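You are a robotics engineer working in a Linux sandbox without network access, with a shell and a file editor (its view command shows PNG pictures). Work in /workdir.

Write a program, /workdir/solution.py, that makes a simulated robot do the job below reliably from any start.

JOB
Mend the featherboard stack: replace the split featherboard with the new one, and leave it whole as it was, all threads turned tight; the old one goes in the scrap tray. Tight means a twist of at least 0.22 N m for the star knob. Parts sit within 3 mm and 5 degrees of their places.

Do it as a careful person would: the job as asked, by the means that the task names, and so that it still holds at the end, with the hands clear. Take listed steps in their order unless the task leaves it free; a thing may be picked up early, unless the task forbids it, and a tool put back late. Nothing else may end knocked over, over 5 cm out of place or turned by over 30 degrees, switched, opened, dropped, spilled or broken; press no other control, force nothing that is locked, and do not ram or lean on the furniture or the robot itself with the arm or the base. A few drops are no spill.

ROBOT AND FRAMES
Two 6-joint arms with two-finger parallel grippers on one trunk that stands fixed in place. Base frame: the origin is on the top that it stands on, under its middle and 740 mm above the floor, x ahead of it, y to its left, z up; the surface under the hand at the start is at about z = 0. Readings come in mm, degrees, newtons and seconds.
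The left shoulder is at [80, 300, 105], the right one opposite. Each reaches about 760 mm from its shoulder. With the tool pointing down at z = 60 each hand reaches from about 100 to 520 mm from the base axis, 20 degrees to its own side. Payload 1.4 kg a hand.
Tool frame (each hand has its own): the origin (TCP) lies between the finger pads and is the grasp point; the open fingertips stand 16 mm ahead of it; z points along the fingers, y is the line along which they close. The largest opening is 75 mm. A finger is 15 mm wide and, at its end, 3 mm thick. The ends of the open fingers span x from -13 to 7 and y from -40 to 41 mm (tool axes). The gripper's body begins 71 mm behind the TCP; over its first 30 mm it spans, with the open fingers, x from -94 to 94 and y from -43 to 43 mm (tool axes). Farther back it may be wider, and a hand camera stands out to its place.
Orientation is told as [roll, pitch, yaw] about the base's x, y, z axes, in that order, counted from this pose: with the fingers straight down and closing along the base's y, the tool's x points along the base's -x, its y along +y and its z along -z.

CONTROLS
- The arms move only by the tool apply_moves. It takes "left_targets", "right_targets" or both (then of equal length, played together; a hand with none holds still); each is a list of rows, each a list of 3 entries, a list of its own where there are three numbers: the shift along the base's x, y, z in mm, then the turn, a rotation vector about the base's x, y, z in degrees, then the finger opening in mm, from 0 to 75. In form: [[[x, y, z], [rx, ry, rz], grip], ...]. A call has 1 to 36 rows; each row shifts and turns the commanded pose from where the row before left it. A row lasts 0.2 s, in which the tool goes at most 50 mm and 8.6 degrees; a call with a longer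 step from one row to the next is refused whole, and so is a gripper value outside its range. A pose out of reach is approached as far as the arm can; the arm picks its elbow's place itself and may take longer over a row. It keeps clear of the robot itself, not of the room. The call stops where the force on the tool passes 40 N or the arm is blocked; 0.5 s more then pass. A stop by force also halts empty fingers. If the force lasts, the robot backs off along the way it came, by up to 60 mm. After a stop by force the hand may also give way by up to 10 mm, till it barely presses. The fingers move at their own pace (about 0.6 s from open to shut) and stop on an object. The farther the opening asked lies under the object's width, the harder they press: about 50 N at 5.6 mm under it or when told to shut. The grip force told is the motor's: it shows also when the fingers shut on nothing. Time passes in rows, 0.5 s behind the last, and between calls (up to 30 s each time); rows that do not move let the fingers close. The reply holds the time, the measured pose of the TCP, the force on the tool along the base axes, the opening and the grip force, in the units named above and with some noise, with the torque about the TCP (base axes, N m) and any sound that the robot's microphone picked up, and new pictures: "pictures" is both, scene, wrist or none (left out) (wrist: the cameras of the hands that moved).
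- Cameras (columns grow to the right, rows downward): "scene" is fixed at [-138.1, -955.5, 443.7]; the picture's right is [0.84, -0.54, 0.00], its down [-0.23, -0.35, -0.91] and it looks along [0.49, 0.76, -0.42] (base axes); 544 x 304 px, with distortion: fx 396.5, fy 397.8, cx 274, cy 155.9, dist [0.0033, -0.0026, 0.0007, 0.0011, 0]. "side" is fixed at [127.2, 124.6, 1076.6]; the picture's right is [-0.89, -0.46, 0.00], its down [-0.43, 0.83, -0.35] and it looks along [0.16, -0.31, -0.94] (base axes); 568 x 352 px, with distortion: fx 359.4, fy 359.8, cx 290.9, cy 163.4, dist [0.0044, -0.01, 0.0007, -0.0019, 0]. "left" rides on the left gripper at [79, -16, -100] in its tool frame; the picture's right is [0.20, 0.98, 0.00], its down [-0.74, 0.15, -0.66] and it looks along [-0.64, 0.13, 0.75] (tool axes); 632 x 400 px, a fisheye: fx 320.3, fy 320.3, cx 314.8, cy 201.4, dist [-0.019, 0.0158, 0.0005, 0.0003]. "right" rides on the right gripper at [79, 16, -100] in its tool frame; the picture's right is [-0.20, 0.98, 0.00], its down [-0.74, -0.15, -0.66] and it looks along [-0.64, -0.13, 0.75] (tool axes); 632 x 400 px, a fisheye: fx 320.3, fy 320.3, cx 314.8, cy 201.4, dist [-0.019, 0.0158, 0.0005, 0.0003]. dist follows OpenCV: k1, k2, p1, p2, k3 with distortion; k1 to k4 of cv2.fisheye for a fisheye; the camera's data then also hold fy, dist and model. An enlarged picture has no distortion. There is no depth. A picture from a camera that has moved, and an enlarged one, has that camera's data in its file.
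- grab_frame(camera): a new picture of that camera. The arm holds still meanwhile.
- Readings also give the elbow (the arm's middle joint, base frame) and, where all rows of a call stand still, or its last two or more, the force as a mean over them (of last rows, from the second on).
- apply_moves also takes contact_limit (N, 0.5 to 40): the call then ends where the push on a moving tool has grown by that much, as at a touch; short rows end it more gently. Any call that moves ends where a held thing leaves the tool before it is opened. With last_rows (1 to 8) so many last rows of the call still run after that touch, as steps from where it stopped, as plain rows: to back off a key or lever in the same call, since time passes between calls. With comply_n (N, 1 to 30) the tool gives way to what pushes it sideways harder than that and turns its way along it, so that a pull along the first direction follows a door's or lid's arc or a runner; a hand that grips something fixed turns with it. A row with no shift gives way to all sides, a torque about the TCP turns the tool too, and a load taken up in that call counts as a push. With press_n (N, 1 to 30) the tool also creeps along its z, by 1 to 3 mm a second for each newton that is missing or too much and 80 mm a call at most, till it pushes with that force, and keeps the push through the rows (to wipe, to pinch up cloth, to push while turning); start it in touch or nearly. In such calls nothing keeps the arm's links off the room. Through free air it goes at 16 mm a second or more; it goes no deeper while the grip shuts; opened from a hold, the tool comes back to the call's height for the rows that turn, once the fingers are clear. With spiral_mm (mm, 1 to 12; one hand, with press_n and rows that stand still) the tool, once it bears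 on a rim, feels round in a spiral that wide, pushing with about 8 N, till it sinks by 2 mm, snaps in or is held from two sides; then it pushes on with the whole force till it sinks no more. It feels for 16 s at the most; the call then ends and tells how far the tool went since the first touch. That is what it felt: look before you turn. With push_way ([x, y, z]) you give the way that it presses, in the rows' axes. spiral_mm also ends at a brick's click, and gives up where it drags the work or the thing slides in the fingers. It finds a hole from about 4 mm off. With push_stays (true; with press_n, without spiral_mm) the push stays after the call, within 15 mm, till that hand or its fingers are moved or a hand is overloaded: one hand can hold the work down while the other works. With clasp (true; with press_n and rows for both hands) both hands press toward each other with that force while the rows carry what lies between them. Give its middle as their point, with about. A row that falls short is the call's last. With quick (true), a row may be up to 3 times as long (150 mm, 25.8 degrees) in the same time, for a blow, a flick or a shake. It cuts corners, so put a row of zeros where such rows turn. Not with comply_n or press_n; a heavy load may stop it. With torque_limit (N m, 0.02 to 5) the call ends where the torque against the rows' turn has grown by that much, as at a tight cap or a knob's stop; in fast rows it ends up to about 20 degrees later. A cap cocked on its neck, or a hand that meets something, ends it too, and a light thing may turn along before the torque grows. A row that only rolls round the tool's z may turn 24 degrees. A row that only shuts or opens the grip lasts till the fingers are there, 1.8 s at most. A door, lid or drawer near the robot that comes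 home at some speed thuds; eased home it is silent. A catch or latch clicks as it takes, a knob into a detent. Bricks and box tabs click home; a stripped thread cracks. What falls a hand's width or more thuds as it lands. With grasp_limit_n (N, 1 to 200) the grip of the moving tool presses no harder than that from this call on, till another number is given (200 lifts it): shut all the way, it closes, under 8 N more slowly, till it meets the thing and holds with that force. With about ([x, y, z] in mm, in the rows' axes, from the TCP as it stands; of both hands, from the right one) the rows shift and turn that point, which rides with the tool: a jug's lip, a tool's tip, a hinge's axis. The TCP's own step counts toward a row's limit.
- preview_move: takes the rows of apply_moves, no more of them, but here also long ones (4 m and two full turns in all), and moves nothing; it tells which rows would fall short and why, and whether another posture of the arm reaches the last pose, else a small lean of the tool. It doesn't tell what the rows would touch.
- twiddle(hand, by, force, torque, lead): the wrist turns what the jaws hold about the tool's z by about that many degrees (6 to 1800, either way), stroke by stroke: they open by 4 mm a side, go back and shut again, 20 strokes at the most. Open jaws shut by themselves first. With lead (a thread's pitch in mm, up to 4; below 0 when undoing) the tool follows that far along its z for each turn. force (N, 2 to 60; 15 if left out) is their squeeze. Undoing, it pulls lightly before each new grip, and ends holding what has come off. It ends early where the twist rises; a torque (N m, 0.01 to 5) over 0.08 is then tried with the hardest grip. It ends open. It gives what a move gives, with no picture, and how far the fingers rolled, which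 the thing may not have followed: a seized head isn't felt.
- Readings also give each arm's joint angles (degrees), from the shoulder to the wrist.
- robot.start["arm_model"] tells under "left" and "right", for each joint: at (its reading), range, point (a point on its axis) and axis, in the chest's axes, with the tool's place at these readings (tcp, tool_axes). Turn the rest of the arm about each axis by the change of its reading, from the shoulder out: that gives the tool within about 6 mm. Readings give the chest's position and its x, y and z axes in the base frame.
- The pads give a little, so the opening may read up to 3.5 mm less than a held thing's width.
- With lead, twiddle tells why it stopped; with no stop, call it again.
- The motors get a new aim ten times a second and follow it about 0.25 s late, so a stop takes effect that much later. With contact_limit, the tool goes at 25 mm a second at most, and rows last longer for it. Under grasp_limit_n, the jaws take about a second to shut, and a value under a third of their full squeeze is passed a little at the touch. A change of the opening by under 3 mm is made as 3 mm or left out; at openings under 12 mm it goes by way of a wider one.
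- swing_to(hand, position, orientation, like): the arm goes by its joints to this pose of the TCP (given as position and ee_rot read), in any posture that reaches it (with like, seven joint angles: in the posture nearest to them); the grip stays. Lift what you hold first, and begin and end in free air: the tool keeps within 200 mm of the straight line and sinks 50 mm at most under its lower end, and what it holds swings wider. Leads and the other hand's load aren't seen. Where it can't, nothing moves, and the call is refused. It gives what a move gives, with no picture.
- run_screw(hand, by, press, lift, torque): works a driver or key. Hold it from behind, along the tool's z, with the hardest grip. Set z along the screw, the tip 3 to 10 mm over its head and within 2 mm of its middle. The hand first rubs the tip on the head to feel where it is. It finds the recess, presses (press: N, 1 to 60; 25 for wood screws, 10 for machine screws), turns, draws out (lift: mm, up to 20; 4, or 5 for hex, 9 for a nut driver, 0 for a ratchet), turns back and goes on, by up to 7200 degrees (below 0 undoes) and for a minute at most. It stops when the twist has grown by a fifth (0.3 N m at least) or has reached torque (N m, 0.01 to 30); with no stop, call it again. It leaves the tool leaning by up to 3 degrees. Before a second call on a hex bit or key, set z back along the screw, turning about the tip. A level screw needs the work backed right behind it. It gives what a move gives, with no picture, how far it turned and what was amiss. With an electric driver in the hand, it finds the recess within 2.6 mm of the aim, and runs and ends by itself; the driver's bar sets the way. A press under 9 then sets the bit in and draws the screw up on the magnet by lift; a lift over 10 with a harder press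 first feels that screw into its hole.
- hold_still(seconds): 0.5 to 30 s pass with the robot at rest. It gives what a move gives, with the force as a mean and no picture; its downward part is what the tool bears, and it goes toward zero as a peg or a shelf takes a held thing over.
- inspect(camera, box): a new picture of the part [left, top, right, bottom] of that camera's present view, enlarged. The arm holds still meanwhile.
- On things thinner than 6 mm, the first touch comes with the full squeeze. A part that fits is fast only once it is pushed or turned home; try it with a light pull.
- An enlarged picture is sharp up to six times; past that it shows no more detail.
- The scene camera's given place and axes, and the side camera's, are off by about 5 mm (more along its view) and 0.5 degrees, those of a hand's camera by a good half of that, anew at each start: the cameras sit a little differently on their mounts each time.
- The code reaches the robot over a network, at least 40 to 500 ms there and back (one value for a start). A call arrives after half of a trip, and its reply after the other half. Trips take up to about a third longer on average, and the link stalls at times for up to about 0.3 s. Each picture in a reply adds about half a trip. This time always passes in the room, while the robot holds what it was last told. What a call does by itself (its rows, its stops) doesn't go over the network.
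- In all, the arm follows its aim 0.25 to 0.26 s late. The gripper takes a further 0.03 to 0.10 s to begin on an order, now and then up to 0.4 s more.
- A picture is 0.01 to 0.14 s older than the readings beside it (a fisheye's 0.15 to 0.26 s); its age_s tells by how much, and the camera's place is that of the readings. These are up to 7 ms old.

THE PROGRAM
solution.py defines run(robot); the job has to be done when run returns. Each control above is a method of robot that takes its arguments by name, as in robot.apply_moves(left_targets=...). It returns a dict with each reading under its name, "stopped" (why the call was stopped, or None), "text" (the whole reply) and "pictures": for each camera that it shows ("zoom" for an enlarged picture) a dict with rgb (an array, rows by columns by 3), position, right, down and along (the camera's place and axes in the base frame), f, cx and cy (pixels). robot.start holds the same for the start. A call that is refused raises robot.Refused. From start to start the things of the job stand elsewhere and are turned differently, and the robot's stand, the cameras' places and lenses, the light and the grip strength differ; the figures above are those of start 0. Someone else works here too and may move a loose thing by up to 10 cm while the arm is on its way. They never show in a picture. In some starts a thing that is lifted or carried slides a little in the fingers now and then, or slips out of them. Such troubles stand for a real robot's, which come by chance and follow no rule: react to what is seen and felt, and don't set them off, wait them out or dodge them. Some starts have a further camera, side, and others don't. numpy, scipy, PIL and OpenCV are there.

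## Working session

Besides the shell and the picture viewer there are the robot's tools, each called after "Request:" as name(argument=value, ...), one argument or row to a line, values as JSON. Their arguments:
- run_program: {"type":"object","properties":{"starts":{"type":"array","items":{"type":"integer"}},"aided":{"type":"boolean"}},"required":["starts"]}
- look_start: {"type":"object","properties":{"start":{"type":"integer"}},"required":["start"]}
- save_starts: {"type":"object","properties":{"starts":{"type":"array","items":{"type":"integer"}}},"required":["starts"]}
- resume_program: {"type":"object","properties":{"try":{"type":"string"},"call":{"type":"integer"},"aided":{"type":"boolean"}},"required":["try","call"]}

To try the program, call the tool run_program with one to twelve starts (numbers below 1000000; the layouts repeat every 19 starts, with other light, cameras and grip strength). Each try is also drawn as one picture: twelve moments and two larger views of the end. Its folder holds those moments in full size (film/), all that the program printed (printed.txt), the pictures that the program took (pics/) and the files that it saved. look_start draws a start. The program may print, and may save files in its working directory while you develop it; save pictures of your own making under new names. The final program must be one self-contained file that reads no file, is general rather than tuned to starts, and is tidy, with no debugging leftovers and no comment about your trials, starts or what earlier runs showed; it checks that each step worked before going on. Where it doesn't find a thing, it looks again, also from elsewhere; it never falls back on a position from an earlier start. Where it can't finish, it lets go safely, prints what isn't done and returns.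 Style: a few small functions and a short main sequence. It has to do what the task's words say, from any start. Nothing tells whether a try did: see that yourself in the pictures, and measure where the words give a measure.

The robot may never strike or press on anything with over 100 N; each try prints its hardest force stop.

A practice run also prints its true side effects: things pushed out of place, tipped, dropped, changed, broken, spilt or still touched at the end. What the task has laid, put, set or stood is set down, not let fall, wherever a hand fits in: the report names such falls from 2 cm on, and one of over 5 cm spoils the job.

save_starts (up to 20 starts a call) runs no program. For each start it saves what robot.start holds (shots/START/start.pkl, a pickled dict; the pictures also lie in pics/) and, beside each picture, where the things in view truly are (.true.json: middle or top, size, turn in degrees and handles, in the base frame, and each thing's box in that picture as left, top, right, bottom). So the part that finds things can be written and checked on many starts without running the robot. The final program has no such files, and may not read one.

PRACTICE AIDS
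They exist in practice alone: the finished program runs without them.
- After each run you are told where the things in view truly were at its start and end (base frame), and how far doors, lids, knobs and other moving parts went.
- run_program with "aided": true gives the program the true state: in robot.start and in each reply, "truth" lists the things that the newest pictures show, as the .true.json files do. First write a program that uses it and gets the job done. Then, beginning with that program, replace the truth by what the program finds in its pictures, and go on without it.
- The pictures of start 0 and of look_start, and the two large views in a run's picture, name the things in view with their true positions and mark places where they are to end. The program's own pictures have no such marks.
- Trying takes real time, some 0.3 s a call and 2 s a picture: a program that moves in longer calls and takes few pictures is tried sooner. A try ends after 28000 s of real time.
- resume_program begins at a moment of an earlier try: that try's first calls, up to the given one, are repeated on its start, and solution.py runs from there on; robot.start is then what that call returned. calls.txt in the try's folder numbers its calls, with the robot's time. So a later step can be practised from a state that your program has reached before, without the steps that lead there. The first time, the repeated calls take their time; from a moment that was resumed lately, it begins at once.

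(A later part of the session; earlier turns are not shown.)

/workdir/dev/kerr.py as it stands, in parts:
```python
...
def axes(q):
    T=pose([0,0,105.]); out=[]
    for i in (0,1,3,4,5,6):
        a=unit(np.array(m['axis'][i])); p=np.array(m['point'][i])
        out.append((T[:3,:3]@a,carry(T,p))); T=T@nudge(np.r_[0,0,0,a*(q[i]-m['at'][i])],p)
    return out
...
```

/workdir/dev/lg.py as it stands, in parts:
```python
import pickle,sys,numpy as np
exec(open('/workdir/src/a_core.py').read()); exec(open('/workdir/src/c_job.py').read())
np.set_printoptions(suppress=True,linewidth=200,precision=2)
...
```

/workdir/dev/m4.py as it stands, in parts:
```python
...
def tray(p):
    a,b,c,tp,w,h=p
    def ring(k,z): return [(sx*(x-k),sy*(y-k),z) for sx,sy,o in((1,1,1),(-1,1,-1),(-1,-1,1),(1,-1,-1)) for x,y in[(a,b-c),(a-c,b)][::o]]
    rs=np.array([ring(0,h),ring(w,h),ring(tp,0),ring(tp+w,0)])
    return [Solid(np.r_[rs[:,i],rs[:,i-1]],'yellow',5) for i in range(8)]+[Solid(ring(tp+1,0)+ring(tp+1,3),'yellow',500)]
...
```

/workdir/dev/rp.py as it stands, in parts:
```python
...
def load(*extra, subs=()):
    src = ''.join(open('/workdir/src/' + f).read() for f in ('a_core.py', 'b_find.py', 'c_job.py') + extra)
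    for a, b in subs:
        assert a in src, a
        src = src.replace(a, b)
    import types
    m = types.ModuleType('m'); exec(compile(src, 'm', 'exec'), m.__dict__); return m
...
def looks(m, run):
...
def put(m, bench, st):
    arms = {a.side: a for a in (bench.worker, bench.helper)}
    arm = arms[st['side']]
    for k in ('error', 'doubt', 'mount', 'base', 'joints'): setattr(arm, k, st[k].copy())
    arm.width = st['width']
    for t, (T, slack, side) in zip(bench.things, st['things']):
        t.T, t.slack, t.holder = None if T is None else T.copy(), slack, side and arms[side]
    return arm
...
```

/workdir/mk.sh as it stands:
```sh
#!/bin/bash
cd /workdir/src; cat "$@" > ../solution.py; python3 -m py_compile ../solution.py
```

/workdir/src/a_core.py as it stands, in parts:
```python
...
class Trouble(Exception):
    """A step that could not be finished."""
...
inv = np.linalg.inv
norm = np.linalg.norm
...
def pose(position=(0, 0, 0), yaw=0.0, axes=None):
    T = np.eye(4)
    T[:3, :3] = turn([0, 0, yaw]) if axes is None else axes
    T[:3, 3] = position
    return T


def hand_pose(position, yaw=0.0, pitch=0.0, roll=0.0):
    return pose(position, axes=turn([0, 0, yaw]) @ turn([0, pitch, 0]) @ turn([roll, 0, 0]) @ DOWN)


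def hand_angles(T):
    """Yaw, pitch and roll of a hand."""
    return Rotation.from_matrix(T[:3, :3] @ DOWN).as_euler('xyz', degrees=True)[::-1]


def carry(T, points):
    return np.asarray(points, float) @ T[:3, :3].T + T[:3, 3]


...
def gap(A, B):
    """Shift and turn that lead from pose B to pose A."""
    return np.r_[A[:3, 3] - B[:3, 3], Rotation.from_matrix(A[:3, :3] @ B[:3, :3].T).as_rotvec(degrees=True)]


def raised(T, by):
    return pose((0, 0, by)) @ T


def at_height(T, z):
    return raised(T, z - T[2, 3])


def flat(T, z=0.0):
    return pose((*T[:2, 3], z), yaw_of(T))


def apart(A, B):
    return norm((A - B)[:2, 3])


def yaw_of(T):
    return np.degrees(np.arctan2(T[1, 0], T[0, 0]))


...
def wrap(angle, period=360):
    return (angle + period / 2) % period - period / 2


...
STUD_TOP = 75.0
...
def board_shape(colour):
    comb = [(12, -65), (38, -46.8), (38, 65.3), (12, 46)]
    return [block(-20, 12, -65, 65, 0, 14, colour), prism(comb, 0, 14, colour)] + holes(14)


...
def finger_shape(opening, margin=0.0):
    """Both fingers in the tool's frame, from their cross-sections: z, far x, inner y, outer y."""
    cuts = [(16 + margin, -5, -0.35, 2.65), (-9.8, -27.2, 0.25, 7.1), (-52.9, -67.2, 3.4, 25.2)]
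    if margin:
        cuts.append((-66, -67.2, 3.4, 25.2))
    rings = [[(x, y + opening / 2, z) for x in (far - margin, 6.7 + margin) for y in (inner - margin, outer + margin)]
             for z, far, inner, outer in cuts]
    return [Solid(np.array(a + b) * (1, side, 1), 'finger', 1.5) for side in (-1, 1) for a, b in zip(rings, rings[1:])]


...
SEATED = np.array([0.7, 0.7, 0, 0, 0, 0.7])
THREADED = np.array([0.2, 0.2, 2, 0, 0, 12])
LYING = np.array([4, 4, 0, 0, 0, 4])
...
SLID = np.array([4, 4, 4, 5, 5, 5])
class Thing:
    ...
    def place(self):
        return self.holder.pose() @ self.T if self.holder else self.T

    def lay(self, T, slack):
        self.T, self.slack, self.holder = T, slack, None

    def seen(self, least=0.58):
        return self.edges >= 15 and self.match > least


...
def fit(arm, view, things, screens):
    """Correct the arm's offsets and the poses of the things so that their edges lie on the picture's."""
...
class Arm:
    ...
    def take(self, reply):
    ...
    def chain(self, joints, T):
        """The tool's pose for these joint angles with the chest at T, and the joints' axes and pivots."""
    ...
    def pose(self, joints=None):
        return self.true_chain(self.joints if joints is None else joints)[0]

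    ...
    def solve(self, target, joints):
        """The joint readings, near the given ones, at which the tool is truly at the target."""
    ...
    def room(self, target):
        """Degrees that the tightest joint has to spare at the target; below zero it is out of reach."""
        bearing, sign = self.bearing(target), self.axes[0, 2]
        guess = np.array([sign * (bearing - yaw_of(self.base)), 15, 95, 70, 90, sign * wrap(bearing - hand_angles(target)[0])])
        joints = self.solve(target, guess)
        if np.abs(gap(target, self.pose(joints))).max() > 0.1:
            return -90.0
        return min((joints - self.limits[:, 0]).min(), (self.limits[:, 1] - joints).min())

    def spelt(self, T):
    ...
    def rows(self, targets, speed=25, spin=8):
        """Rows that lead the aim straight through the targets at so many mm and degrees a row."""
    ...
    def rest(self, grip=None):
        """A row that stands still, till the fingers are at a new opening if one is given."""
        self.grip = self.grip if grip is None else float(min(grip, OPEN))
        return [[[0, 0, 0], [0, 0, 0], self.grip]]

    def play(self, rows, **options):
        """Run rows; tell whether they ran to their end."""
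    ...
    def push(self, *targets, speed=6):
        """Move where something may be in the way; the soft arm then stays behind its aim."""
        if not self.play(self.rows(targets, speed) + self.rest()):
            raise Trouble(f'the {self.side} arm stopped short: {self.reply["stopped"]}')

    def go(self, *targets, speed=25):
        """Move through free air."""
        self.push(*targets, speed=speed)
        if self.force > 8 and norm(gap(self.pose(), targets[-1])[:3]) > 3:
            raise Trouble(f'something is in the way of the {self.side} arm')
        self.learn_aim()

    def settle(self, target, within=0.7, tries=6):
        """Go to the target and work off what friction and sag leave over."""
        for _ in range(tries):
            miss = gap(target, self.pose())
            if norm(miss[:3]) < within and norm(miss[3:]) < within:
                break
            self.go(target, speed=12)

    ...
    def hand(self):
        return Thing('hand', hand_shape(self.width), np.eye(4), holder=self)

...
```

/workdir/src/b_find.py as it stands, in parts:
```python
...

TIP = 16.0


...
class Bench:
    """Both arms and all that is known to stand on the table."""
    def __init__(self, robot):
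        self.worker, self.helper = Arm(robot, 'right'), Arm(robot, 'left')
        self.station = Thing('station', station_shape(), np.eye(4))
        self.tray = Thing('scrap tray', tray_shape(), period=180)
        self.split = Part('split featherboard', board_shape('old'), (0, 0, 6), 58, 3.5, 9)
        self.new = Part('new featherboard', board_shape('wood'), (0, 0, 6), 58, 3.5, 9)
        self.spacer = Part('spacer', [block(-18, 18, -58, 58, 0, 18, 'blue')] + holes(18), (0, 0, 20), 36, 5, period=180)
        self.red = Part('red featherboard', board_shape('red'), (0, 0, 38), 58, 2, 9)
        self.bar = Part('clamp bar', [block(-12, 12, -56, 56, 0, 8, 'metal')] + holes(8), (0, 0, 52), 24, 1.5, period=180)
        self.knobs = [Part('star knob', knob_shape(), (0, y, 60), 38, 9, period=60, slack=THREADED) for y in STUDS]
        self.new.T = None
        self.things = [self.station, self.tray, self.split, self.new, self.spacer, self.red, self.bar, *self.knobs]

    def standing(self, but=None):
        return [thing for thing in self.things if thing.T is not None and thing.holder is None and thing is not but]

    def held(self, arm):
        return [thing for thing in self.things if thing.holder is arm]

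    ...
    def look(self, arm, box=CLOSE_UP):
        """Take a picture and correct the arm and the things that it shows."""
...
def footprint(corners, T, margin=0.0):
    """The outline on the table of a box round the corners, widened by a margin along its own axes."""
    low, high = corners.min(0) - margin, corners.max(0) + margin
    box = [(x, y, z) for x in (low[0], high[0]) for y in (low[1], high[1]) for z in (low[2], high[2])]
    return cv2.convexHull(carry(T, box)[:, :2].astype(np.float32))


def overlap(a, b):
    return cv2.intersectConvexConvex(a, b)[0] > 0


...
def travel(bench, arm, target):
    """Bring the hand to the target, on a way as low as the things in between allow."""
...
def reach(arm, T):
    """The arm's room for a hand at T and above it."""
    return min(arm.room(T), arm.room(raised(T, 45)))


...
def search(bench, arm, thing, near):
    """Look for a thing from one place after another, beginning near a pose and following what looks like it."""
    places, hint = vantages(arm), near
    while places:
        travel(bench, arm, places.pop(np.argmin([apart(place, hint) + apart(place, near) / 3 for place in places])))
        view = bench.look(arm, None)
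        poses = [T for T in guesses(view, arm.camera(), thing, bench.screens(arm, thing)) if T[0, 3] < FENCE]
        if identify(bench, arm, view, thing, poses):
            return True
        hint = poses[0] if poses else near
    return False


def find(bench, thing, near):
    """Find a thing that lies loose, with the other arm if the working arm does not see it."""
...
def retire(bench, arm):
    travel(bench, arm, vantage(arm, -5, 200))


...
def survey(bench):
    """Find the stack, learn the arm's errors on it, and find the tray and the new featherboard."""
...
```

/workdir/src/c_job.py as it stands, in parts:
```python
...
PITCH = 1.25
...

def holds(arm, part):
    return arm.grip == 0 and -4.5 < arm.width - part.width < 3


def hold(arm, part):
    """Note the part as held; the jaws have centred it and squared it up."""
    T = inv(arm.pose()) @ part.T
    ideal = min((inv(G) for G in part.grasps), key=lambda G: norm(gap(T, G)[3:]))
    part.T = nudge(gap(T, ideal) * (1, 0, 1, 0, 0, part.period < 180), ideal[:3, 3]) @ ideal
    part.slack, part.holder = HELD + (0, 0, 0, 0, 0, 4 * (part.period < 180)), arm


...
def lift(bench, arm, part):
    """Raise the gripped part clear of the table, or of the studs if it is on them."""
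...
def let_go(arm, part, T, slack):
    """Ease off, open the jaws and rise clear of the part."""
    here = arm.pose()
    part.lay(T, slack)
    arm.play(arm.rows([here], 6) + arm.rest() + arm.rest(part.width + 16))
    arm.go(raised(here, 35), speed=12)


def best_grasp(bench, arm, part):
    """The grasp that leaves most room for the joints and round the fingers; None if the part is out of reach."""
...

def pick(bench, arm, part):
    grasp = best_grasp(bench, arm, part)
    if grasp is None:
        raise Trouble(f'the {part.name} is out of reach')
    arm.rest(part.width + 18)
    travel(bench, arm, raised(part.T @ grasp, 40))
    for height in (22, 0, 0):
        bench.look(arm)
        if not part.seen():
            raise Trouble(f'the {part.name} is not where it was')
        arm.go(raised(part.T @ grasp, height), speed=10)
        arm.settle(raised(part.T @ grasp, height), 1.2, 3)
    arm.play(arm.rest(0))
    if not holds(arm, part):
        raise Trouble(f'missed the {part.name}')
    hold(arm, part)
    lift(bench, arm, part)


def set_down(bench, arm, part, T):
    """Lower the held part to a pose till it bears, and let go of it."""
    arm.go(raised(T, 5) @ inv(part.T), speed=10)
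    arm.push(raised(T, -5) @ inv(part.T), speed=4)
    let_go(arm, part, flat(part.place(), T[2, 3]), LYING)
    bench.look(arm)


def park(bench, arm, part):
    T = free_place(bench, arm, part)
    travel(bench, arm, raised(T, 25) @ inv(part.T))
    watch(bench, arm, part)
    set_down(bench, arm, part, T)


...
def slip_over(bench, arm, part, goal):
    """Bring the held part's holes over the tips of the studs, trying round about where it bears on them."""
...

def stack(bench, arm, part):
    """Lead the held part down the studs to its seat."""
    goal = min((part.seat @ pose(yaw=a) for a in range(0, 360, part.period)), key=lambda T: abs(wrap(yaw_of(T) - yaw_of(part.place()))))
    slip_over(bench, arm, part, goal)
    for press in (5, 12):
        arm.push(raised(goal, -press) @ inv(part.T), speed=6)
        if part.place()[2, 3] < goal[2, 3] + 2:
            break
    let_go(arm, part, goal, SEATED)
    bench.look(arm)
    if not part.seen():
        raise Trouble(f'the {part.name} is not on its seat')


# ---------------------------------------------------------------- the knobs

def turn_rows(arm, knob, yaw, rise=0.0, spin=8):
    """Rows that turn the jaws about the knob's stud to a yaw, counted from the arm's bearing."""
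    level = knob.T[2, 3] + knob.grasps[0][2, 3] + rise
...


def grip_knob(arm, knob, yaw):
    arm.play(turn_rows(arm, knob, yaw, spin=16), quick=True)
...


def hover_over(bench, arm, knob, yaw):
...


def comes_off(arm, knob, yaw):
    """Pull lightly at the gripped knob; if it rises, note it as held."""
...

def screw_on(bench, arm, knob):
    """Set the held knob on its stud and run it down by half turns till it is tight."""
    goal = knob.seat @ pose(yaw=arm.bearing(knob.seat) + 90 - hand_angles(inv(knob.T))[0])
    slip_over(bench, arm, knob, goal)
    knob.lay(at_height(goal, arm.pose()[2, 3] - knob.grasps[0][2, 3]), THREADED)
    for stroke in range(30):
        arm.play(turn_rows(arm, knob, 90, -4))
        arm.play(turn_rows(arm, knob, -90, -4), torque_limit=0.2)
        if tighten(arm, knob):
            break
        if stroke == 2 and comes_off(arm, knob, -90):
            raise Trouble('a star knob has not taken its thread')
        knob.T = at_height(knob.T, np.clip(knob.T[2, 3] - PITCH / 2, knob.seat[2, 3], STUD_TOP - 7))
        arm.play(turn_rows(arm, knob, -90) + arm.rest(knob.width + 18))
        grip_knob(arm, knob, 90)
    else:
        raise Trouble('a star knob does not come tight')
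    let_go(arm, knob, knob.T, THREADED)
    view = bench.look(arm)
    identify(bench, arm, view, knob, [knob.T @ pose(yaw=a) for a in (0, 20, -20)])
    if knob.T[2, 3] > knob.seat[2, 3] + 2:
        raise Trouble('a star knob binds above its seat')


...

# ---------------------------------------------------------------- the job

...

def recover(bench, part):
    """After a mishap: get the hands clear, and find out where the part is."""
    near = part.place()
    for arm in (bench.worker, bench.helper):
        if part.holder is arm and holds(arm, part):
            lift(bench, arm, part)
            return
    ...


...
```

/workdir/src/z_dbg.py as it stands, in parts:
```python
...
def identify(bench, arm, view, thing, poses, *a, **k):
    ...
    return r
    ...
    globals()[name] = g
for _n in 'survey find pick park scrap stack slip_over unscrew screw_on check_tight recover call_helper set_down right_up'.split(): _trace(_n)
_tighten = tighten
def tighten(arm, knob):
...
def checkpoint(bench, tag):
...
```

```bash
cd /workdir && cp -r src src_old2 && python3 - <<'EOF'
def sub(p, *pairs):
    s = open(p).read()
    for a, b in pairs:
        assert s.count(a) == 1, (a, s.count(a))
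        s = s.replace(a, b)
    open(p, 'w').write(s)
sub('src/a_core.py',
("cuts = [(16 + margin, -5,", "cuts = [(16 + 2 * margin, -5,"),
('''        """Degrees that the tightest joint has to spare at the target; below zero it is out of reach."""
        bearing, sign = self.bearing(target), self.axes[0, 2]
        guess = np.array([sign * (bearing - yaw_of(self.base)), 15, 95, 70, 90, sign * wrap(bearing - hand_angles(target)[0])])
        joints = self.solve(target, guess)
        if np.abs(gap(target, self.pose(joints))).max() > 0.1:
            return -90.0
        return min((joints - self.limits[:, 0]).min(), (self.limits[:, 1] - joints).min())
''', '''        """About the degrees that the joints have to spare at the target; below zero it is out of reach."""
        bearing, sign = self.bearing(target), self.axes[0, 2]
        wrist = wrap(bearing - hand_angles(target)[0])
        joints = self.solve(target, np.array([sign * (bearing - yaw_of(self.base)), 15, 95, 70, 90, sign * wrist]))
        if np.abs(gap(target, self.pose(joints))).max() > 0.1:
            return -90.0
        tool, _, pivots = self.chain(joints, self.chest)
        off_foot = norm(tool[:2, 3] - pivots[0, :2]) - np.interp(abs(wrist), (25, 45, 70, 110), (166, 134, 134, 164))
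        return min((joints - self.limits[:, 0]).min(), (self.limits[:, 1] - joints).min(), off_foot / 2)
'''))
sub('src/b_find.py',
("TIP = 16.0\n", "TIP = 18.5  # how far ahead of the tool's origin the fingers touch\n"),
("board_shape('old'), (0, 0, 6), 58, 3.5, 9)", "board_shape('old'), (0, 0, 6), 58, 2.5, 9)"),
("board_shape('wood'), (0, 0, 6), 58, 3.5, 9)", "board_shape('wood'), (0, 0, 6), 58, 2.5, 9)"),
("(0, 0, 20), 36, 5, period=180)", "(0, 0, 20), 36, 3, period=180)"),
("(0, y, 60), 38, 9, period=60", "(0, y, 60), 38, 6.5, period=60"),
('''        if identify(bench, arm, view, thing, poses):
            return True
''', '''        if identify(bench, arm, view, thing, poses):
            thing.T = thing.T @ pose(yaw=thing.period * round(wrap(yaw_of(near) - yaw_of(thing.T)) / thing.period))
            return True
'''))
s = open('src/c_job.py').read()
a = s.index("def pick("); b = s.index("def park(")
s = s[:a] + '''def pick(bench, arm, part):
    grasp = best_grasp(bench, arm, part)
    if grasp is None:
        raise Trouble(f'the {part.name} is out of reach')
    arm.rest(part.width + 18)
    travel(bench, arm, raised(part.T @ grasp, 42))
    for height in (24, 6):
        expect(bench, arm, part)
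        arm.settle(raised(part.T @ grasp, height), 1.0, 4)
    expect(bench, arm, part)
    arm.play(arm.rows([part.T @ grasp], 4) + arm.rest() + arm.rest(0))
    if not holds(arm, part):
        raise Trouble(f'missed the {part.name}')
    hold(arm, part)
    lift(bench, arm, part)


def set_down(bench, arm, part, T):
    """Lower the held part to a pose till it bears, and let go of it."""
    arm.go(raised(T, 6) @ inv(part.T), speed=10)
    arm.push(raised(T, -5) @ inv(part.T), speed=4)
    if part.place()[2, 3] > T[2, 3] + 6:
        raise Trouble(f'something lies under the {part.name}')
    let_go(arm, part, flat(part.place(), T[2, 3]), LYING)
    expect(bench, arm, part)


''' + s[b:]
s = s.replace('''def holds(arm, part):''', '''def expect(bench, arm, thing):
    bench.look(arm)
    if not thing.seen():
        raise Trouble(f'the {thing.name} is not where it should be')


def holds(arm, part):''')
a = s.index("def stack("); b = s.index("# ---------------------------------------------------------------- the knobs")
s = s[:a] + '''def stack(bench, arm, part):
    """Lead the held part down the studs to its seat."""
    slip_over(bench, arm, part, part.seat)
    for press in (5, 12):
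        arm.push(raised(part.seat, -press) @ inv(part.T), speed=6)
        if part.place()[2, 3] < part.seat[2, 3] + 2:
            break
    let_go(arm, part, part.seat, SEATED)
    expect(bench, arm, part)


''' + s[b:]
a = s.index("def screw_on("); b = s.index("# ---------------------------------------------------------------- the job")
s = s[:a] + '''def run_down(bench, arm, knob):
    """Turn the gripped knob on by half turns till it is tight on its seat."""
    for stroke in range(30):
        arm.play(turn_rows(arm, knob, 90, -4))
        arm.play(turn_rows(arm, knob, -90, -4), torque_limit=0.2)
        if tighten(arm, knob):
            break
        if stroke == 2 and comes_off(arm, knob, -90):
            raise Trouble('a star knob has not taken its thread')
        knob.T = at_height(knob.T, np.clip(knob.T[2, 3] - PITCH / 2, knob.seat[2, 3], STUD_TOP - 7))
        arm.play(turn_rows(arm, knob, -90) + arm.rest(knob.width + 18))
        grip_knob(arm, knob, 90)
    else:
        raise Trouble('a star knob does not come tight')
    let_go(arm, knob, knob.T, THREADED)
    found = identify(bench, arm, bench.look(arm), knob, [knob.T @ pose(yaw=a) for a in (0, 20, -20)])
    if not found or knob.T[2, 3] > knob.seat[2, 3] + 2:
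        raise Trouble('a star knob is not down on its seat')
    knob.slack = SEATED


def screw_on(bench, arm, knob):
    """Set the held knob on its stud and run it down."""
    goal = knob.seat @ pose(yaw=arm.bearing(knob.seat) + 90 - hand_angles(inv(knob.T))[0])
    slip_over(bench, arm, knob, goal)
    knob.lay(at_height(goal, arm.pose()[2, 3] - knob.grasps[0][2, 3]), THREADED)
    run_down(bench, arm, knob)


def retighten(bench, arm, knob):
    hover_over(bench, arm, knob, 90)
    grip_knob(arm, knob, 90)
    run_down(bench, arm, knob)


''' + s[b:]
a = s.index("def recover(")
s = s[:a] + '''def on_studs(bench, arm, part, near):
    """Look whether a part that was lost over the stack has stayed on the studs."""
    travel(bench, arm, hand_pose((*part.seat[:2, 3], 125), arm.bearing(part.seat) + 70))
    knob = part in bench.knobs
    part.lay(None, THREADED if knob else SLID)
    heights = np.linspace(part.seat[2, 3], STUD_TOP, 5)
    poses = [at_height(part.seat, z) @ pose(yaw=a) for z in heights for a in ((0, 20, -20) if knob else (0,))]
    if not identify(bench, arm, bench.look(arm), part, poses):
        return False
    if not knob:
        part.lay(*((part.seat, SEATED) if np.abs(gap(part.T, part.seat)).max() < 2 else (part.T, LYING)))
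    return True


def recover(bench, part, near):
    """After a mishap, get the hands clear and find out where the part is."""
    arm = part.holder
    if arm and holds(arm, part):
        lift(bench, arm, part)
        return park(bench, arm, part)
    part.lay(None, LYING)
    for arm in (bench.helper, bench.worker):
        if arm.pose()[2, 3] < 120 and arm.base[:3, 3].any():
            arm.play(arm.rows([arm.pose()]) + arm.rest(max(arm.width, part.width) + 16))
            arm.go(at_height(arm.pose(), 120), speed=12)
    if bench.helper.base[:3, 3].any():
        retire(bench, bench.helper)
    if not (apart(near, part.seat) < 40 and on_studs(bench, bench.worker, part, near)):
        find(bench, part, near)


def aside(bench, part):
    return part.slack is LYING and not overlap(footprint(part.corners, part.T), footprint(bench.bar.corners, np.eye(4), 45))


def scrapped(bench, part):
    inside = carry(inv(bench.tray.T) @ part.T, part.corners)
    return part.slack is LYING and (np.abs(inside) < (58, 97, 25)).all()


def seated(bench, part):
    return part.slack is SEATED


def move(bench, part, deliver, done):
    """Take a part and deliver it, starting over from where it is after each mishap."""
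    near, lost = part.place(), False
    for _ in range(8):
        try:
            if lost:
                recover(bench, part, near)
            if not done(bench, part):
                take(bench, part)
                deliver(bench, bench.worker, part)
            if done(bench, part):
                return
        except Trouble as trouble:
            print(f'Trying again: {trouble}.')
            near, lost = near if part.T is None else part.place(), True
    raise Trouble(f'the {part.name} could not be put in its place')


def run(robot):
    bench = Bench(robot)
    survey(bench)
    checkpoint(bench, 'survey')
    upper = [bench.spacer, bench.red, bench.bar]
    for part in bench.knobs + upper[::-1]:
        move(bench, part, park, aside)
        checkpoint(bench, part.name)
    move(bench, bench.split, scrap, scrapped)
    checkpoint(bench, 'apart')
    for part in [bench.new] + upper:
        move(bench, part, stack, seated)
        checkpoint(bench, part.name)
    for knob in bench.knobs:
        move(bench, knob, screw_on, seated)
        checkpoint(bench, 'knob')
    retighten(bench, bench.worker, bench.knobs[0])
    retire(bench, bench.worker)
    print('The stack is mended.')
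'''
open('src/c_job.py', 'w').write(s)
sub('src/z_dbg.py', ("screw_on check_tight recover", "screw_on retighten on_studs recover"))
EOF
./mk.sh a_core.py b_find.py c_job.py z_dbg.py
cat > dev/r4.py <<'EOF'
import sys; sys.path.insert(0,'dev')
from rp import *
m = load()
import collections
acc = collections.defaultdict(list)
for run in sys.argv[1:]:
    for bench, L, view in looks(m, run):
        arm = put(m, bench, L['pre'])
        things = bench.standing() + bench.held(arm)
        m.fit(arm, view, things, [arm.hand()])
        for t in things:
            if t.T is not None and m.norm((t.place() - arm.pose())[:2, 3]) < 25 and t.name != 'station': acc[t.name, bool(t.holder)].append(t.match)
for k in sorted(acc): print(k, np.round(sorted(acc[k]), 2)[:12])
EOF
python3 dev/r4.py 017_start1 017_start15
```

```text
('clamp bar', False) [0.68 0.7  0.77 0.82 0.91 0.93 0.95 0.96 0.96 0.97 0.98]
('clamp bar', True) [0.79 0.82 0.87 0.91]
('new featherboard', False) [0.7  0.73 0.76 0.76 0.79 0.8  0.86 0.87 0.87 0.87 0.88 0.91]
('new featherboard', True) [0.63 0.66 0.69 0.75 0.76 0.76 0.87 0.91]
('red featherboard', False) [0.69 0.71 0.74 0.74 0.75 0.77 0.8  0.8  0.81 0.82 0.82 0.82]
('red featherboard', True) [0.71 0.72 0.77 0.77 0.78 0.85 0.87]
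('scrap tray', False) [0.65 0.7  0.7  0.71 0.72 0.73 0.91]
('spacer', False) [0. 0. 0. 0. 0. 0. 0. 0. 0. 0. 0. 0.]
('spacer', True) [0.86 0.86 0.88 0.89 0.93 0.93 0.95]
('split featherboard', False) [0.   0.08 0.5  0.51 0.55 0.55 0.57 0.71 0.73 0.74 0.75 0.76]
('split featherboard', True) [0.74 0.78 0.78 0.88 0.9  0.93]
('star knob', False) [0.77 0.78 0.78 0.79 0.81 0.82 0.82 0.83 0.84 0.84 0.85 0.86]
('star knob', True) [0.7  0.79 0.82 0.84 0.89 0.9  0.92 0.93]
```

Request:
run_program(
  starts=[19,20,21,22,23,24,25,26],
  aided=true,
)

```text
start 19: the program ran to its end; ended at 1701 s after 791 calls; force stops 0; side effects: none; picture: runs/021_start19/film.png
truly, at the start (base frame, mm): new featherboard middle [327.0, -47.0, 7.0], turned -3.0 degrees; spacer block middle [350.0, -250.0, 29.0], turned -90.0 degrees; red featherboard middle [359.0, -250.0, 45.0], turned -90.0 degrees; clamp bar middle [350.0, -250.0, 56.0], turned -90.0 degrees; star knob middle [350.0, -210.0, 73.0], turned -90.0 degrees; star knob middle [350.0, -290.0, 73.0], turned -90.0 degrees; split featherboard middle [359.0, -250.0, 13.0], turned -90.0 degrees; scrap tray top [345.0, -540.0, 4.0], turned -90.0 degrees; scrap tray middle [345.0, -540.0, 16.0], turned -90.0 degrees; leaflet middle [706.0, -225.0, 133.0], turned -88.0 degrees
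truly, at the end (base frame, mm): new featherboard middle [359.0, -249.0, 13.0], turned -91.0 degrees; spacer block middle [350.0, -250.0, 29.0], turned -90.0 degrees; red featherboard middle [359.0, -251.0, 45.0], turned -90.0 degrees; clamp bar middle [349.0, -250.0, 56.0], turned -90.0 degrees; star knob middle [241.0, -220.0, 13.0], turned 90.0 degrees; star knob middle [240.0, -290.0, 13.0], turned 90.0 degrees; split featherboard middle [345.0, -542.0, 11.0], turned -90.0 degrees; scrap tray top [345.0, -540.0, 4.0], turned -90.0 degrees; scrap tray middle [345.0, -540.0, 16.0], turned -90.0 degrees; leaflet middle [706.0, -225.0, 133.0], turned -88.0 degrees
Trying again: the clamp bar is not where it should be.
Trying again: the clamp bar is not where it should be.
Trying again: the clamp bar is nowhere to be seen.
Trying again: the clamp bar is nowhere to be seen.
Trying again: the clamp bar is not where it should be.
Trying again: the clamp bar is nowhere to be seen.
Trying again: the left arm does not see the clamp bar.
Trying again: the clamp bar is nowhere to be seen.
TROUBLE the clamp bar could not be put in its place

start 20: the program ran to its end; ended at 1002 s after 537 calls; force stops 0; side effects: none; picture: runs/021_start20/film.png
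truly, at the start (base frame, mm): new featherboard middle [259.0, -264.0, 7.0], turned 99.0 degrees; spacer block middle [350.0, -250.0, 29.0], turned -90.0 degrees; red featherboard middle [359.0, -250.0, 45.0], turned -90.0 degrees; clamp bar middle [350.0, -250.0, 56.0], turned -90.0 degrees; star knob middle [350.0, -210.0, 73.0], turned -90.0 degrees; star knob middle [350.0, -290.0, 73.0], turned -90.0 degrees; split featherboard middle [359.0, -250.0, 13.0], turned -90.0 degrees; scrap tray top [345.0, -540.0, 4.0], turned -90.0 degrees; scrap tray middle [345.0, -540.0, 16.0], turned -90.0 degrees; leaflet middle [703.0, -261.0, 133.0], turned -89.0 degrees
truly, at the end (base frame, mm): new featherboard middle [359.0, -249.0, 13.0], turned -90.0 degrees; spacer block middle [350.0, -249.0, 29.0], turned -90.0 degrees; red featherboard middle [359.0, -250.0, 45.0], turned -91.0 degrees; clamp bar middle [350.0, -249.0, 56.0], turned -90.0 degrees; star knob middle [350.0, -210.0, 73.0], turned 158.0 degrees; star knob middle [350.0, -290.0, 73.0], turned 140.0 degrees; split featherboard middle [345.0, -541.0, 11.0], turned -90.0 degrees; scrap tray top [345.0, -540.0, 4.0], turned -90.0 degrees; scrap tray middle [345.0, -540.0, 16.0], turned -90.0 degrees; leaflet middle [703.0, -261.0, 133.0], turned -89.0 degrees
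The stack is mended.

start 21: the program ran to its end; ended at 1219 s after 593 calls; force stops 0; side effects: none; picture: runs/021_start21/film.png
truly, at the start (base frame, mm): new featherboard middle [221.0, -143.0, 7.0], turned 63.0 degrees; spacer block middle [350.0, -200.0, 29.0], turned -90.0 degrees; red featherboard middle [359.0, -200.0, 45.0], turned -90.0 degrees; clamp bar middle [350.0, -200.0, 56.0], turned -90.0 degrees; star knob middle [350.0, -160.0, 73.0], turned -90.0 degrees; star knob middle [350.0, -240.0, 73.0], turned -90.0 degrees; split featherboard middle [359.0, -200.0, 13.0], turned -90.0 degrees; scrap tray top [345.0, -490.0, 4.0], turned -90.0 degrees; scrap tray middle [345.0, -490.0, 16.0], turned -90.0 degrees; leaflet middle [653.0, -214.0, 133.0], turned -92.0 degrees
truly, at the end (base frame, mm): new featherboard middle [359.0, -199.0, 13.0], turned -90.0 degrees; spacer block middle [351.0, -200.0, 29.0], turned -90.0 degrees; red featherboard middle [359.0, -200.0, 45.0], turned -90.0 degrees; clamp bar middle [351.0, -200.0, 56.0], turned -90.0 degrees; star knob middle [350.0, -160.0, 73.0], turned 168.0 degrees; star knob middle [350.0, -240.0, 73.0], turned 119.0 degrees; split featherboard middle [345.0, -492.0, 11.0], turned -90.0 degrees; scrap tray top [345.0, -490.0, 4.0], turned -90.0 degrees; scrap tray middle [345.0, -490.0, 16.0], turned -90.0 degrees; leaflet middle [653.0, -214.0, 133.0], turned -92.0 degrees
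Trying again: the right arm stopped short: stopped in row 6 (right hand): the held thing left the tool; the commanded pose is now the measured one.
Trying again: the right arm stopped short: stopped in row 6 (right hand): the held thing left the tool; the commanded pose is now the measured one.
Trying again: the right arm stopped short: stopped in row 5 (right hand): the held thing left the tool; the commanded pose is now the measured one.
Trying again: the star knob is not where it should be.
The stack is mended.

start 22: the program ran to its end; ended at 1149 s after 578 calls; force stops 0; side effects: none; picture: runs/021_start22/film.png
truly, at the start (base frame, mm): new featherboard middle [193.0, -186.0, 7.0], turned -112.0 degrees; spacer block middle [350.0, -250.0, 29.0], turned -90.0 degrees; red featherboard middle [359.0, -250.0, 45.0], turned -90.0 degrees; clamp bar middle [350.0, -250.0, 56.0], turned -90.0 degrees; star knob middle [350.0, -210.0, 73.0], turned -90.0 degrees; star knob middle [350.0, -290.0, 73.0], turned -90.0 degrees; split featherboard middle [359.0, -250.0, 13.0], turned -90.0 degrees; scrap tray top [345.0, -540.0, 4.0], turned -90.0 degrees; scrap tray middle [345.0, -540.0, 16.0], turned -90.0 degrees; leaflet middle [689.0, -238.0, 133.0], turned -91.0 degrees
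truly, at the end (base frame, mm): new featherboard middle [359.0, -250.0, 13.0], turned -90.0 degrees; spacer block middle [350.0, -250.0, 29.0], turned -90.0 degrees; red featherboard middle [359.0, -249.0, 45.0], turned -90.0 degrees; clamp bar middle [350.0, -250.0, 56.0], turned -90.0 degrees; star knob middle [350.0, -210.0, 73.0], turned 160.0 degrees; star knob middle [350.0, -290.0, 73.0], turned 82.0 degrees; split featherboard middle [347.0, -543.0, 11.0], turned -90.0 degrees; scrap tray top [345.0, -540.0, 4.0], turned -90.0 degrees; scrap tray middle [345.0, -540.0, 16.0], turned -90.0 degrees; leaflet middle [689.0, -238.0, 133.0], turned -91.0 degrees
Trying again: the right arm stopped short: stopped in row 10 (right hand): the held thing left the tool; the commanded pose is now the measured one.
Trying again: the right arm stopped short: stopped in row 5 (right hand): the held thing left the tool; the commanded pose is now the measured one.
Trying again: the right arm stopped short: stopped in row 5 (right hand): the held thing left the tool; the commanded pose is now the measured one.
The stack is mended.

start 23: the program ran to its end; ended at 1096 s after 552 calls; force stops 0; side effects: none; picture: runs/021_start23/film.png
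truly, at the start (base frame, mm): new featherboard middle [315.0, -58.0, 7.0], turned 135.0 degrees; spacer block middle [350.0, -250.0, 29.0], turned -90.0 degrees; red featherboard middle [359.0, -250.0, 45.0], turned -90.0 degrees; clamp bar middle [350.0, -250.0, 56.0], turned -90.0 degrees; star knob middle [350.0, -210.0, 73.0], turned -90.0 degrees; star knob middle [350.0, -290.0, 73.0], turned -90.0 degrees; split featherboard middle [359.0, -250.0, 13.0], turned -90.0 degrees; scrap tray top [345.0, -540.0, 4.0], turned -90.0 degrees; scrap tray middle [345.0, -540.0, 16.0], turned -90.0 degrees; leaflet middle [673.0, -224.0, 133.0], turned -94.0 degrees
truly, at the end (base frame, mm): new featherboard middle [359.0, -249.0, 13.0], turned -90.0 degrees; spacer block middle [350.0, -250.0, 29.0], turned -90.0 degrees; red featherboard middle [359.0, -249.0, 45.0], turned -90.0 degrees; clamp bar middle [351.0, -249.0, 57.0], turned -90.0 degrees; star knob middle [350.0, -210.0, 76.0], turned 164.0 degrees; star knob middle [350.0, -290.0, 74.0], turned -98.0 degrees; split featherboard middle [346.0, -544.0, 11.0], turned -90.0 degrees; scrap tray top [345.0, -540.0, 4.0], turned -90.0 degrees; scrap tray middle [345.0, -540.0, 16.0], turned -90.0 degrees; leaflet middle [673.0, -224.0, 133.0], turned -94.0 degrees
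The stack is mended.

start 24: the program ran to its end; ended at 1782 s after 818 calls; force stops 0; side effects: none; picture: runs/021_start24/film.png
truly, at the start (base frame, mm): new featherboard middle [254.0, -32.0, 7.0], turned -57.0 degrees; spacer block middle [350.0, -250.0, 29.0], turned -90.0 degrees; red featherboard middle [359.0, -250.0, 45.0], turned -90.0 degrees; clamp bar middle [350.0, -250.0, 56.0], turned -90.0 degrees; star knob middle [350.0, -210.0, 73.0], turned -90.0 degrees; star knob middle [350.0, -290.0, 73.0], turned -90.0 degrees; split featherboard middle [359.0, -250.0, 13.0], turned -90.0 degrees; scrap tray top [345.0, -540.0, 4.0], turned -90.0 degrees; scrap tray middle [345.0, -540.0, 16.0], turned -90.0 degrees; leaflet middle [685.0, -232.0, 133.0], turned -86.0 degrees
truly, at the end (base frame, mm): new featherboard middle [359.0, -250.0, 13.0], turned -90.0 degrees; spacer block middle [351.0, -249.0, 29.0], turned -90.0 degrees; red featherboard middle [359.0, -249.0, 45.0], turned -90.0 degrees; clamp bar middle [350.0, -250.0, 56.0], turned -90.0 degrees; star knob middle [240.0, -210.0, 13.0], turned 89.0 degrees; star knob middle [233.0, -278.0, 15.0], turned 80.0 degrees; split featherboard middle [345.0, -541.0, 11.0], turned -90.0 degrees; scrap tray top [345.0, -540.0, 4.0], turned -90.0 degrees; scrap tray middle [345.0, -540.0, 16.0], turned -90.0 degrees; leaflet middle [685.0, -232.0, 133.0], turned -86.0 degrees
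Trying again: the right arm stopped short: stopped in row 7 (right hand): the held thing left the tool; the commanded pose is now the measured one.
Trying again: the right arm stopped short: stopped in row 10 (right hand): the held thing left the tool; the commanded pose is now the measured one.
Trying again: the star knob is not where it should be.
Trying again: the star knob is nowhere to be seen.
Trying again: the star knob is nowhere to be seen.
Trying again: the star knob is nowhere to be seen.
Trying again: the star knob is nowhere to be seen.
Trying again: the star knob is nowhere to be seen.
Trying again: the star knob is not where it should be.
Trying again: the star knob is nowhere to be seen.
TROUBLE the star knob could not be put in its place

start 25: the program ran to its end; ended at 1707 s after 762 calls; force stops 0; side effects: none; picture: runs/021_start25/film.png
truly, at the start (base frame, mm): new featherboard middle [291.0, -17.0, 7.0], turned -26.0 degrees; spacer block middle [350.0, -200.0, 29.0], turned -90.0 degrees; red featherboard middle [359.0, -200.0, 45.0], turned -90.0 degrees; clamp bar middle [350.0, -200.0, 56.0], turned -90.0 degrees; star knob middle [350.0, -160.0, 73.0], turned -90.0 degrees; star knob middle [350.0, -240.0, 73.0], turned -90.0 degrees; split featherboard middle [359.0, -200.0, 13.0], turned -90.0 degrees; scrap tray top [345.0, -490.0, 4.0], turned -90.0 degrees; scrap tray middle [345.0, -490.0, 16.0], turned -90.0 degrees; leaflet middle [664.0, -188.0, 133.0], turned -94.0 degrees
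truly, at the end (base frame, mm): new featherboard middle [359.0, -199.0, 13.0], turned -89.0 degrees; spacer block middle [350.0, -199.0, 29.0], turned -89.0 degrees; red featherboard middle [359.0, -200.0, 45.0], turned -90.0 degrees; clamp bar middle [202.0, -299.0, 4.0], turned -96.0 degrees; star knob middle [239.0, -150.0, 13.0], turned 89.0 degrees; star knob middle [239.0, -219.0, 13.0], turned 90.0 degrees; split featherboard middle [347.0, -489.0, 11.0], turned -90.0 degrees; scrap tray top [345.0, -490.0, 4.0], turned -90.0 degrees; scrap tray middle [345.0, -490.0, 16.0], turned -90.0 degrees; leaflet middle [664.0, -188.0, 133.0], turned -94.0 degrees
Trying again: the right arm stopped short: stopped in row 13 (right hand): the held thing left the tool; the commanded pose is now the measured one.
Trying again: something is in the way of the right arm.
Trying again: something is in the way of the right arm.
Trying again: something is in the way of the right arm.
Trying again: the right arm stopped short: stopped in row 5 (right hand): the held thing left the tool; the commanded pose is now the measured one.
Trying again: the clamp bar is out of reach.
Trying again: the left arm does not see the clamp bar.
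Trying again: the clamp bar is not where it should be.
Trying again: the left arm does not see the clamp bar.
Trying again: the clamp bar is not where it should be.
Trying again: the left arm does not see the clamp bar.
Trying again: the left arm does not see the clamp bar.
TROUBLE the clamp bar could not be put in its place

start 26: the program ran to its end; ended at 1223 s after 603 calls; force stops 0; side effects: none; picture: runs/021_start26/film.png
truly, at the start (base frame, mm): new featherboard middle [284.0, -52.0, 7.0], turned 171.0 degrees; spacer block middle [350.0, -250.0, 29.0], turned -90.0 degrees; red featherboard middle [359.0, -250.0, 45.0], turned -90.0 degrees; clamp bar middle [350.0, -250.0, 56.0], turned -90.0 degrees; star knob middle [350.0, -210.0, 73.0], turned -90.0 degrees; star knob middle [350.0, -290.0, 73.0], turned -90.0 degrees; split featherboard middle [359.0, -250.0, 13.0], turned -90.0 degrees; scrap tray top [345.0, -540.0, 4.0], turned -90.0 degrees; scrap tray middle [345.0, -540.0, 16.0], turned -90.0 degrees; leaflet middle [691.0, -283.0, 133.0], turned -92.0 degrees
truly, at the end (base frame, mm): new featherboard middle [359.0, -251.0, 13.0], turned -91.0 degrees; spacer block middle [350.0, -250.0, 29.0], turned -90.0 degrees; red featherboard middle [360.0, -250.0, 45.0], turned -90.0 degrees; clamp bar middle [350.0, -249.0, 56.0], turned -90.0 degrees; star knob middle [350.0, -210.0, 73.0], turned 133.0 degrees; star knob middle [350.0, -290.0, 73.0], turned 86.0 degrees; split featherboard middle [346.0, -541.0, 11.0], turned -90.0 degrees; scrap tray top [345.0, -540.0, 4.0], turned -90.0 degrees; scrap tray middle [345.0, -540.0, 16.0], turned -90.0 degrees; leaflet middle [691.0, -283.0, 133.0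], turned -92.0 degrees
Trying again: the right arm stopped short: stopped in row 11 (right hand): the held thing left the tool; the commanded pose is now the measured one.
Trying again: the right arm stopped short: stopped in row 5 (right hand): the held thing left the tool; the commanded pose is now the measured one.
The stack is mended.
```

```bash
cd /workdir; for s in 21 22 24 25 26; do echo "== $s"; grep -n -B2 -A9 'left the tool; the c' runs/021_start$s/dbg.txt | grep -v '  call .* stopped: \|^--' | grep -v '^[0-9]*.! ' | cut -c1-170 | grep -v ' look ' | head -40; done
```

```text
== 21
35:  call 174 apply_moves STOPPED: stopped in row 6 (right hand): the held thing left the tool; the commanded pose is now the measured one
37-> recover clamp bar (-1.4 -0.6 81.9 -0.1 0.8 0.0) c174 t392.2
38-> on_studs clamp bar  c176 t394.9
40-  identify clamp bar 5 True 0.92/133 (-0.2 -0.0 52.8 -0.7 0.6 -0.1) 
41-< recover (0.0 0.0 52.0 0.0 0.0 0.0) c178
42-> pick clamp bar (0.0 0.0 52.0 0.0 0.0 0.0) c178 t401.2
99:  call 287 apply_moves STOPPED: stopped in row 6 (right hand): the held thing left the tool; the commanded pose is now the measured one
101-> recover spacer (-138.8 208.6 31.4 0.4 -0.1 -179.7) c287 t599.7
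102-> find spacer  c289 t603.4
104-  identify spacer 8 True 0.96/165 (-142.7 208.2 0.0 0.0 0.0 4.6) 
105-< find (-142.7 208.2 0.0 0.0 0.0 -175.4) c291
106-< recover (-142.7 208.2 0.0 0.0 0.0 -175.4) c291
107-> pick spacer (-142.7 208.2 0.0 0.0 0.0 -175.4) c291 t605.8
112-> stack spacer (-144.0 208.8 30.7 0.5 -0.3 -175.4) c304 t624.5
113-> slip_over spacer (-144.0 208.8 30.7 0.5 -0.3 -175.4) c304 t624.5
114:  call 305 apply_moves STOPPED: stopped in row 5 (right hand): the held thing left the tool; the commanded pose is now the measured one
117-> recover spacer (-127.7 183.8 41.6 0.2 0.0 162.2) c305 t626.8
118-> find spacer  c307 t630.1
120-  identify spacer 8 True 0.98/143 (-144.0 198.9 0.0 0.0 0.0 -1.6) 
121-< find (-144.0 198.9 0.0 0.0 0.0 178.4) c309
122-< recover (-144.0 198.9 0.0 0.0 0.0 178.4) c309
123-> pick spacer (-144.0 198.9 0.0 0.0 0.0 178.4) c309 t632.1
== 22
29-> park star knob (-1.6 39.8 83.4 0.1 0.4 1.3) c160 t360.7
30:  call 161 apply_moves STOPPED: stopped in row 10 (right hand): the held thing left the tool; the commanded pose is now the measured one
32-> recover star knob (-21.2 148.8 26.0 0.4 0.4 0.1) c161 t366.5
33-> find star knob  c163 t370.2
35-  identify star knob 8 True 0.89/72 (-19.6 139.4 0.0 0.0 0.0 0.7) 
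36-< find (-19.6 139.4 0.0 0.0 0.0 0.7) c165
37-< recover (-19.6 139.4 0.0 0.0 0.0 0.7) c165
38-CHECKPOINT star knob 165
39-> pick clamp bar (0.1 -0.3 52.0 0.0 0.0 0.0) c165 t373.6
108:  call 300 apply_moves STOPPED: stopped in row 5 (right hand): the held thing left the tool; the commanded pose is now the measured one
110-> recover red featherboard (-0.9 209.7 25.9 0.5 0.1 90.2) c300 t593.9
111-> find red featherboard  c302 t598.0
113-  identify red featherboard 8 True 0.93/174 (-1.9 211.1 0.0 0.0 0.0 91.0) 
114-< find (-1.9 211.1 0.0 0.0 0.0 91.0) c304
115-< recover (-1.9 211.1 0.0 0.0 0.0 91.0) c304
116-> pick red featherboard (-1.9 211.1 0.0 0.0 0.0 91.0) c304 t600.5
121-> stack red featherboard (-5.0 208.5 28.3 1.2 1.1 91.2) c319 t621.8
122-> slip_over red featherboard (-5.0 208.5 28.3 1.2 1.1 91.2) c319 t621.8
123:  call 320 apply_moves STOPPED: stopped in row 5 (right hand): the held thing left the tool; the commanded pose is now the measured one
126-> recover red featherboard (-4.9 174.0 76.4 0.9 1.2 76.9) c320 t624.2
127-> find red featherboard  c322 t627.3
129-  identify red featherboard 8 True 0.96/175 (-7.1 193.4 0.0 0.0 0.0 87.0) 
130-< find (-7.1 193.4 0.0 0.0 0.0 87.0) c324
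131-< recover (-7.1 193.4 0.0 0.0 0.0 87.0) c324
132-> pick red featherboard (-7.1 193.4 0.0 0.0 0.0 87.0) c324 t630.0
== 24
93-> stack new featherboard (-103.6 209.7 31.5 -0.2 0.6 32.6) c270 t573.4
94-> slip_over new featherboard (-103.6 209.7 31.5 -0.2 0.6 32.6) c270 t573.4
95:  call 271 apply_moves STOPPED: stopped in row 7 (right hand): the held thing left the tool; the commanded pose is now the measured one
98-> recover new featherboard (-66.4 133.1 83.3 -0.3 0.4 20.4) c271 t576.0
99-> find new featherboard  c273 t578.9
101-  identify new featherboard 8 True 0.85/209 (-77.4 157.2 0.0 0.0 0.0 27.5) 
102-< find (-77.4 157.2 0.0 0.0 0.0 27.5) c275
103-< recover (-77.4 157.2 0.0 0.0 0.0 27.5) c275
104-> pick new featherboard (-77.4 157.2 0.0 0.0 0.0 27.5) c275 t583.1
145-> stack clamp bar (-113.4 -128.7 32.5 0.2 0.3 -0.3) c359 t714.6
146-> slip_over clamp bar (-113.4 -128.7 32.5 0.2 0.3 -0.3) c359 t714.6
147:  call 360 apply_moves STOPPED: stopped in row 10 (right hand): the held thing left the tool; the commanded pose is now the measured one
150-> recover clamp bar (-18.0 -17.4 85.5 0.7 -0.0 -0.1) c360 t717.7
151-> on_studs clamp bar  c362 t720.4
153-  identify clamp bar 5 False 0.60/0 None 
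154-> find clamp bar  c364 t726.5
156-  identify clamp bar 6 False 0.60/0 None 
158-  identify clamp bar 6 False 0.60/0 None 
== 25
119-> stack red featherboard (-143.2 -266.9 32.0 0.1 0.2 0.0) c324 t661.0
120-> slip_over red featherboard (-143.2 -266.9 32.0 0.1 0.2 0.0) c324 t661.0
121:  call 325 apply_moves STOPPED: stopped in row 13 (right hand): the held thing left the tool; the commanded pose is now the measured one
124-> recover red featherboard (-25.5 -47.1 87.2 -0.3 0.2 0.2) c325 t664.9
125-> find red featherboard  c327 t667.9
127-  identify red featherboard 8 True 0.93/161 (-67.7 -66.4 0.0 0.0 0.0 -5.5) 
128-< find (-67.7 -66.4 0.0 0.0 0.0 -5.5) c329
129-< recover (-67.7 -66.4 0.0 0.0 0.0 -5.5) c329
130-> pick red featherboard (-67.7 -66.4 0.0 0.0 0.0 -5.5) c329 t672.1
177-> stack clamp bar (-113.0 -121.6 31.5 0.1 0.5 0.1) c391 t789.7
178-> slip_over clamp bar (-113.0 -121.6 31.5 0.1 0.5 0.1) c391 t789.7
179:  call 392 apply_moves STOPPED: stopped in row 5 (right hand): the held thing left the tool; the commanded pose is now the measured one
182-> recover clamp bar (-83.8 -91.4 79.9 -0.3 0.3 0.6) c392 t792.0
183-> find clamp bar  c394 t794.8
185-  identify clamp bar 8 False 0.60/0 None 
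187-  identify clamp bar 7 False 0.60/0 None 
189-  identify clamp bar 8 False 0.60/0 None 
== 26
82:  call 254 apply_moves STOPPED: stopped in row 11 (right hand): the held thing left the tool; the commanded pose is now the measured one
84-> recover split featherboard (-1.2 -1.3 82.3 -0.1 -0.1 0.0) c254 t545.5
85-> on_studs split featherboard  c256 t548.4
87-  identify split featherboard 5 True 0.79/170 (-1.2 -0.7 7.7 -0.3 -0.1 -0.5) 
88-< recover (0.0 0.0 6.0 0.0 0.0 0.0) c258
89-> pick split featherboard (0.0 0.0 6.0 0.0 0.0 0.0) c258 t550.2
130-> stack red featherboard (-152.5 -178.1 31.3 0.2 0.3 -0.6) c349 t691.1
131-> slip_over red featherboard (-152.5 -178.1 31.3 0.2 0.3 -0.6) c349 t691.1
132:  call 350 apply_moves STOPPED: stopped in row 5 (right hand): the held thing left the tool; the commanded pose is now the measured one
135-> recover red featherboard (-105.8 -123.3 50.8 -0.1 0.2 -0.4) c350 t693.3
136-> find red featherboard  c352 t696.8
138-  identify red featherboard 8 True 0.93/174 (-135.8 -166.7 0.0 0.0 0.0 2.7) 
139-< find (-135.8 -166.7 0.0 0.0 0.0 2.7) c354
140-< recover (-135.8 -166.7 0.0 0.0 0.0 2.7) c354
141-> pick red featherboard (-135.8 -166.7 0.0 0.0 0.0 2.7) c354 t700.4
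```

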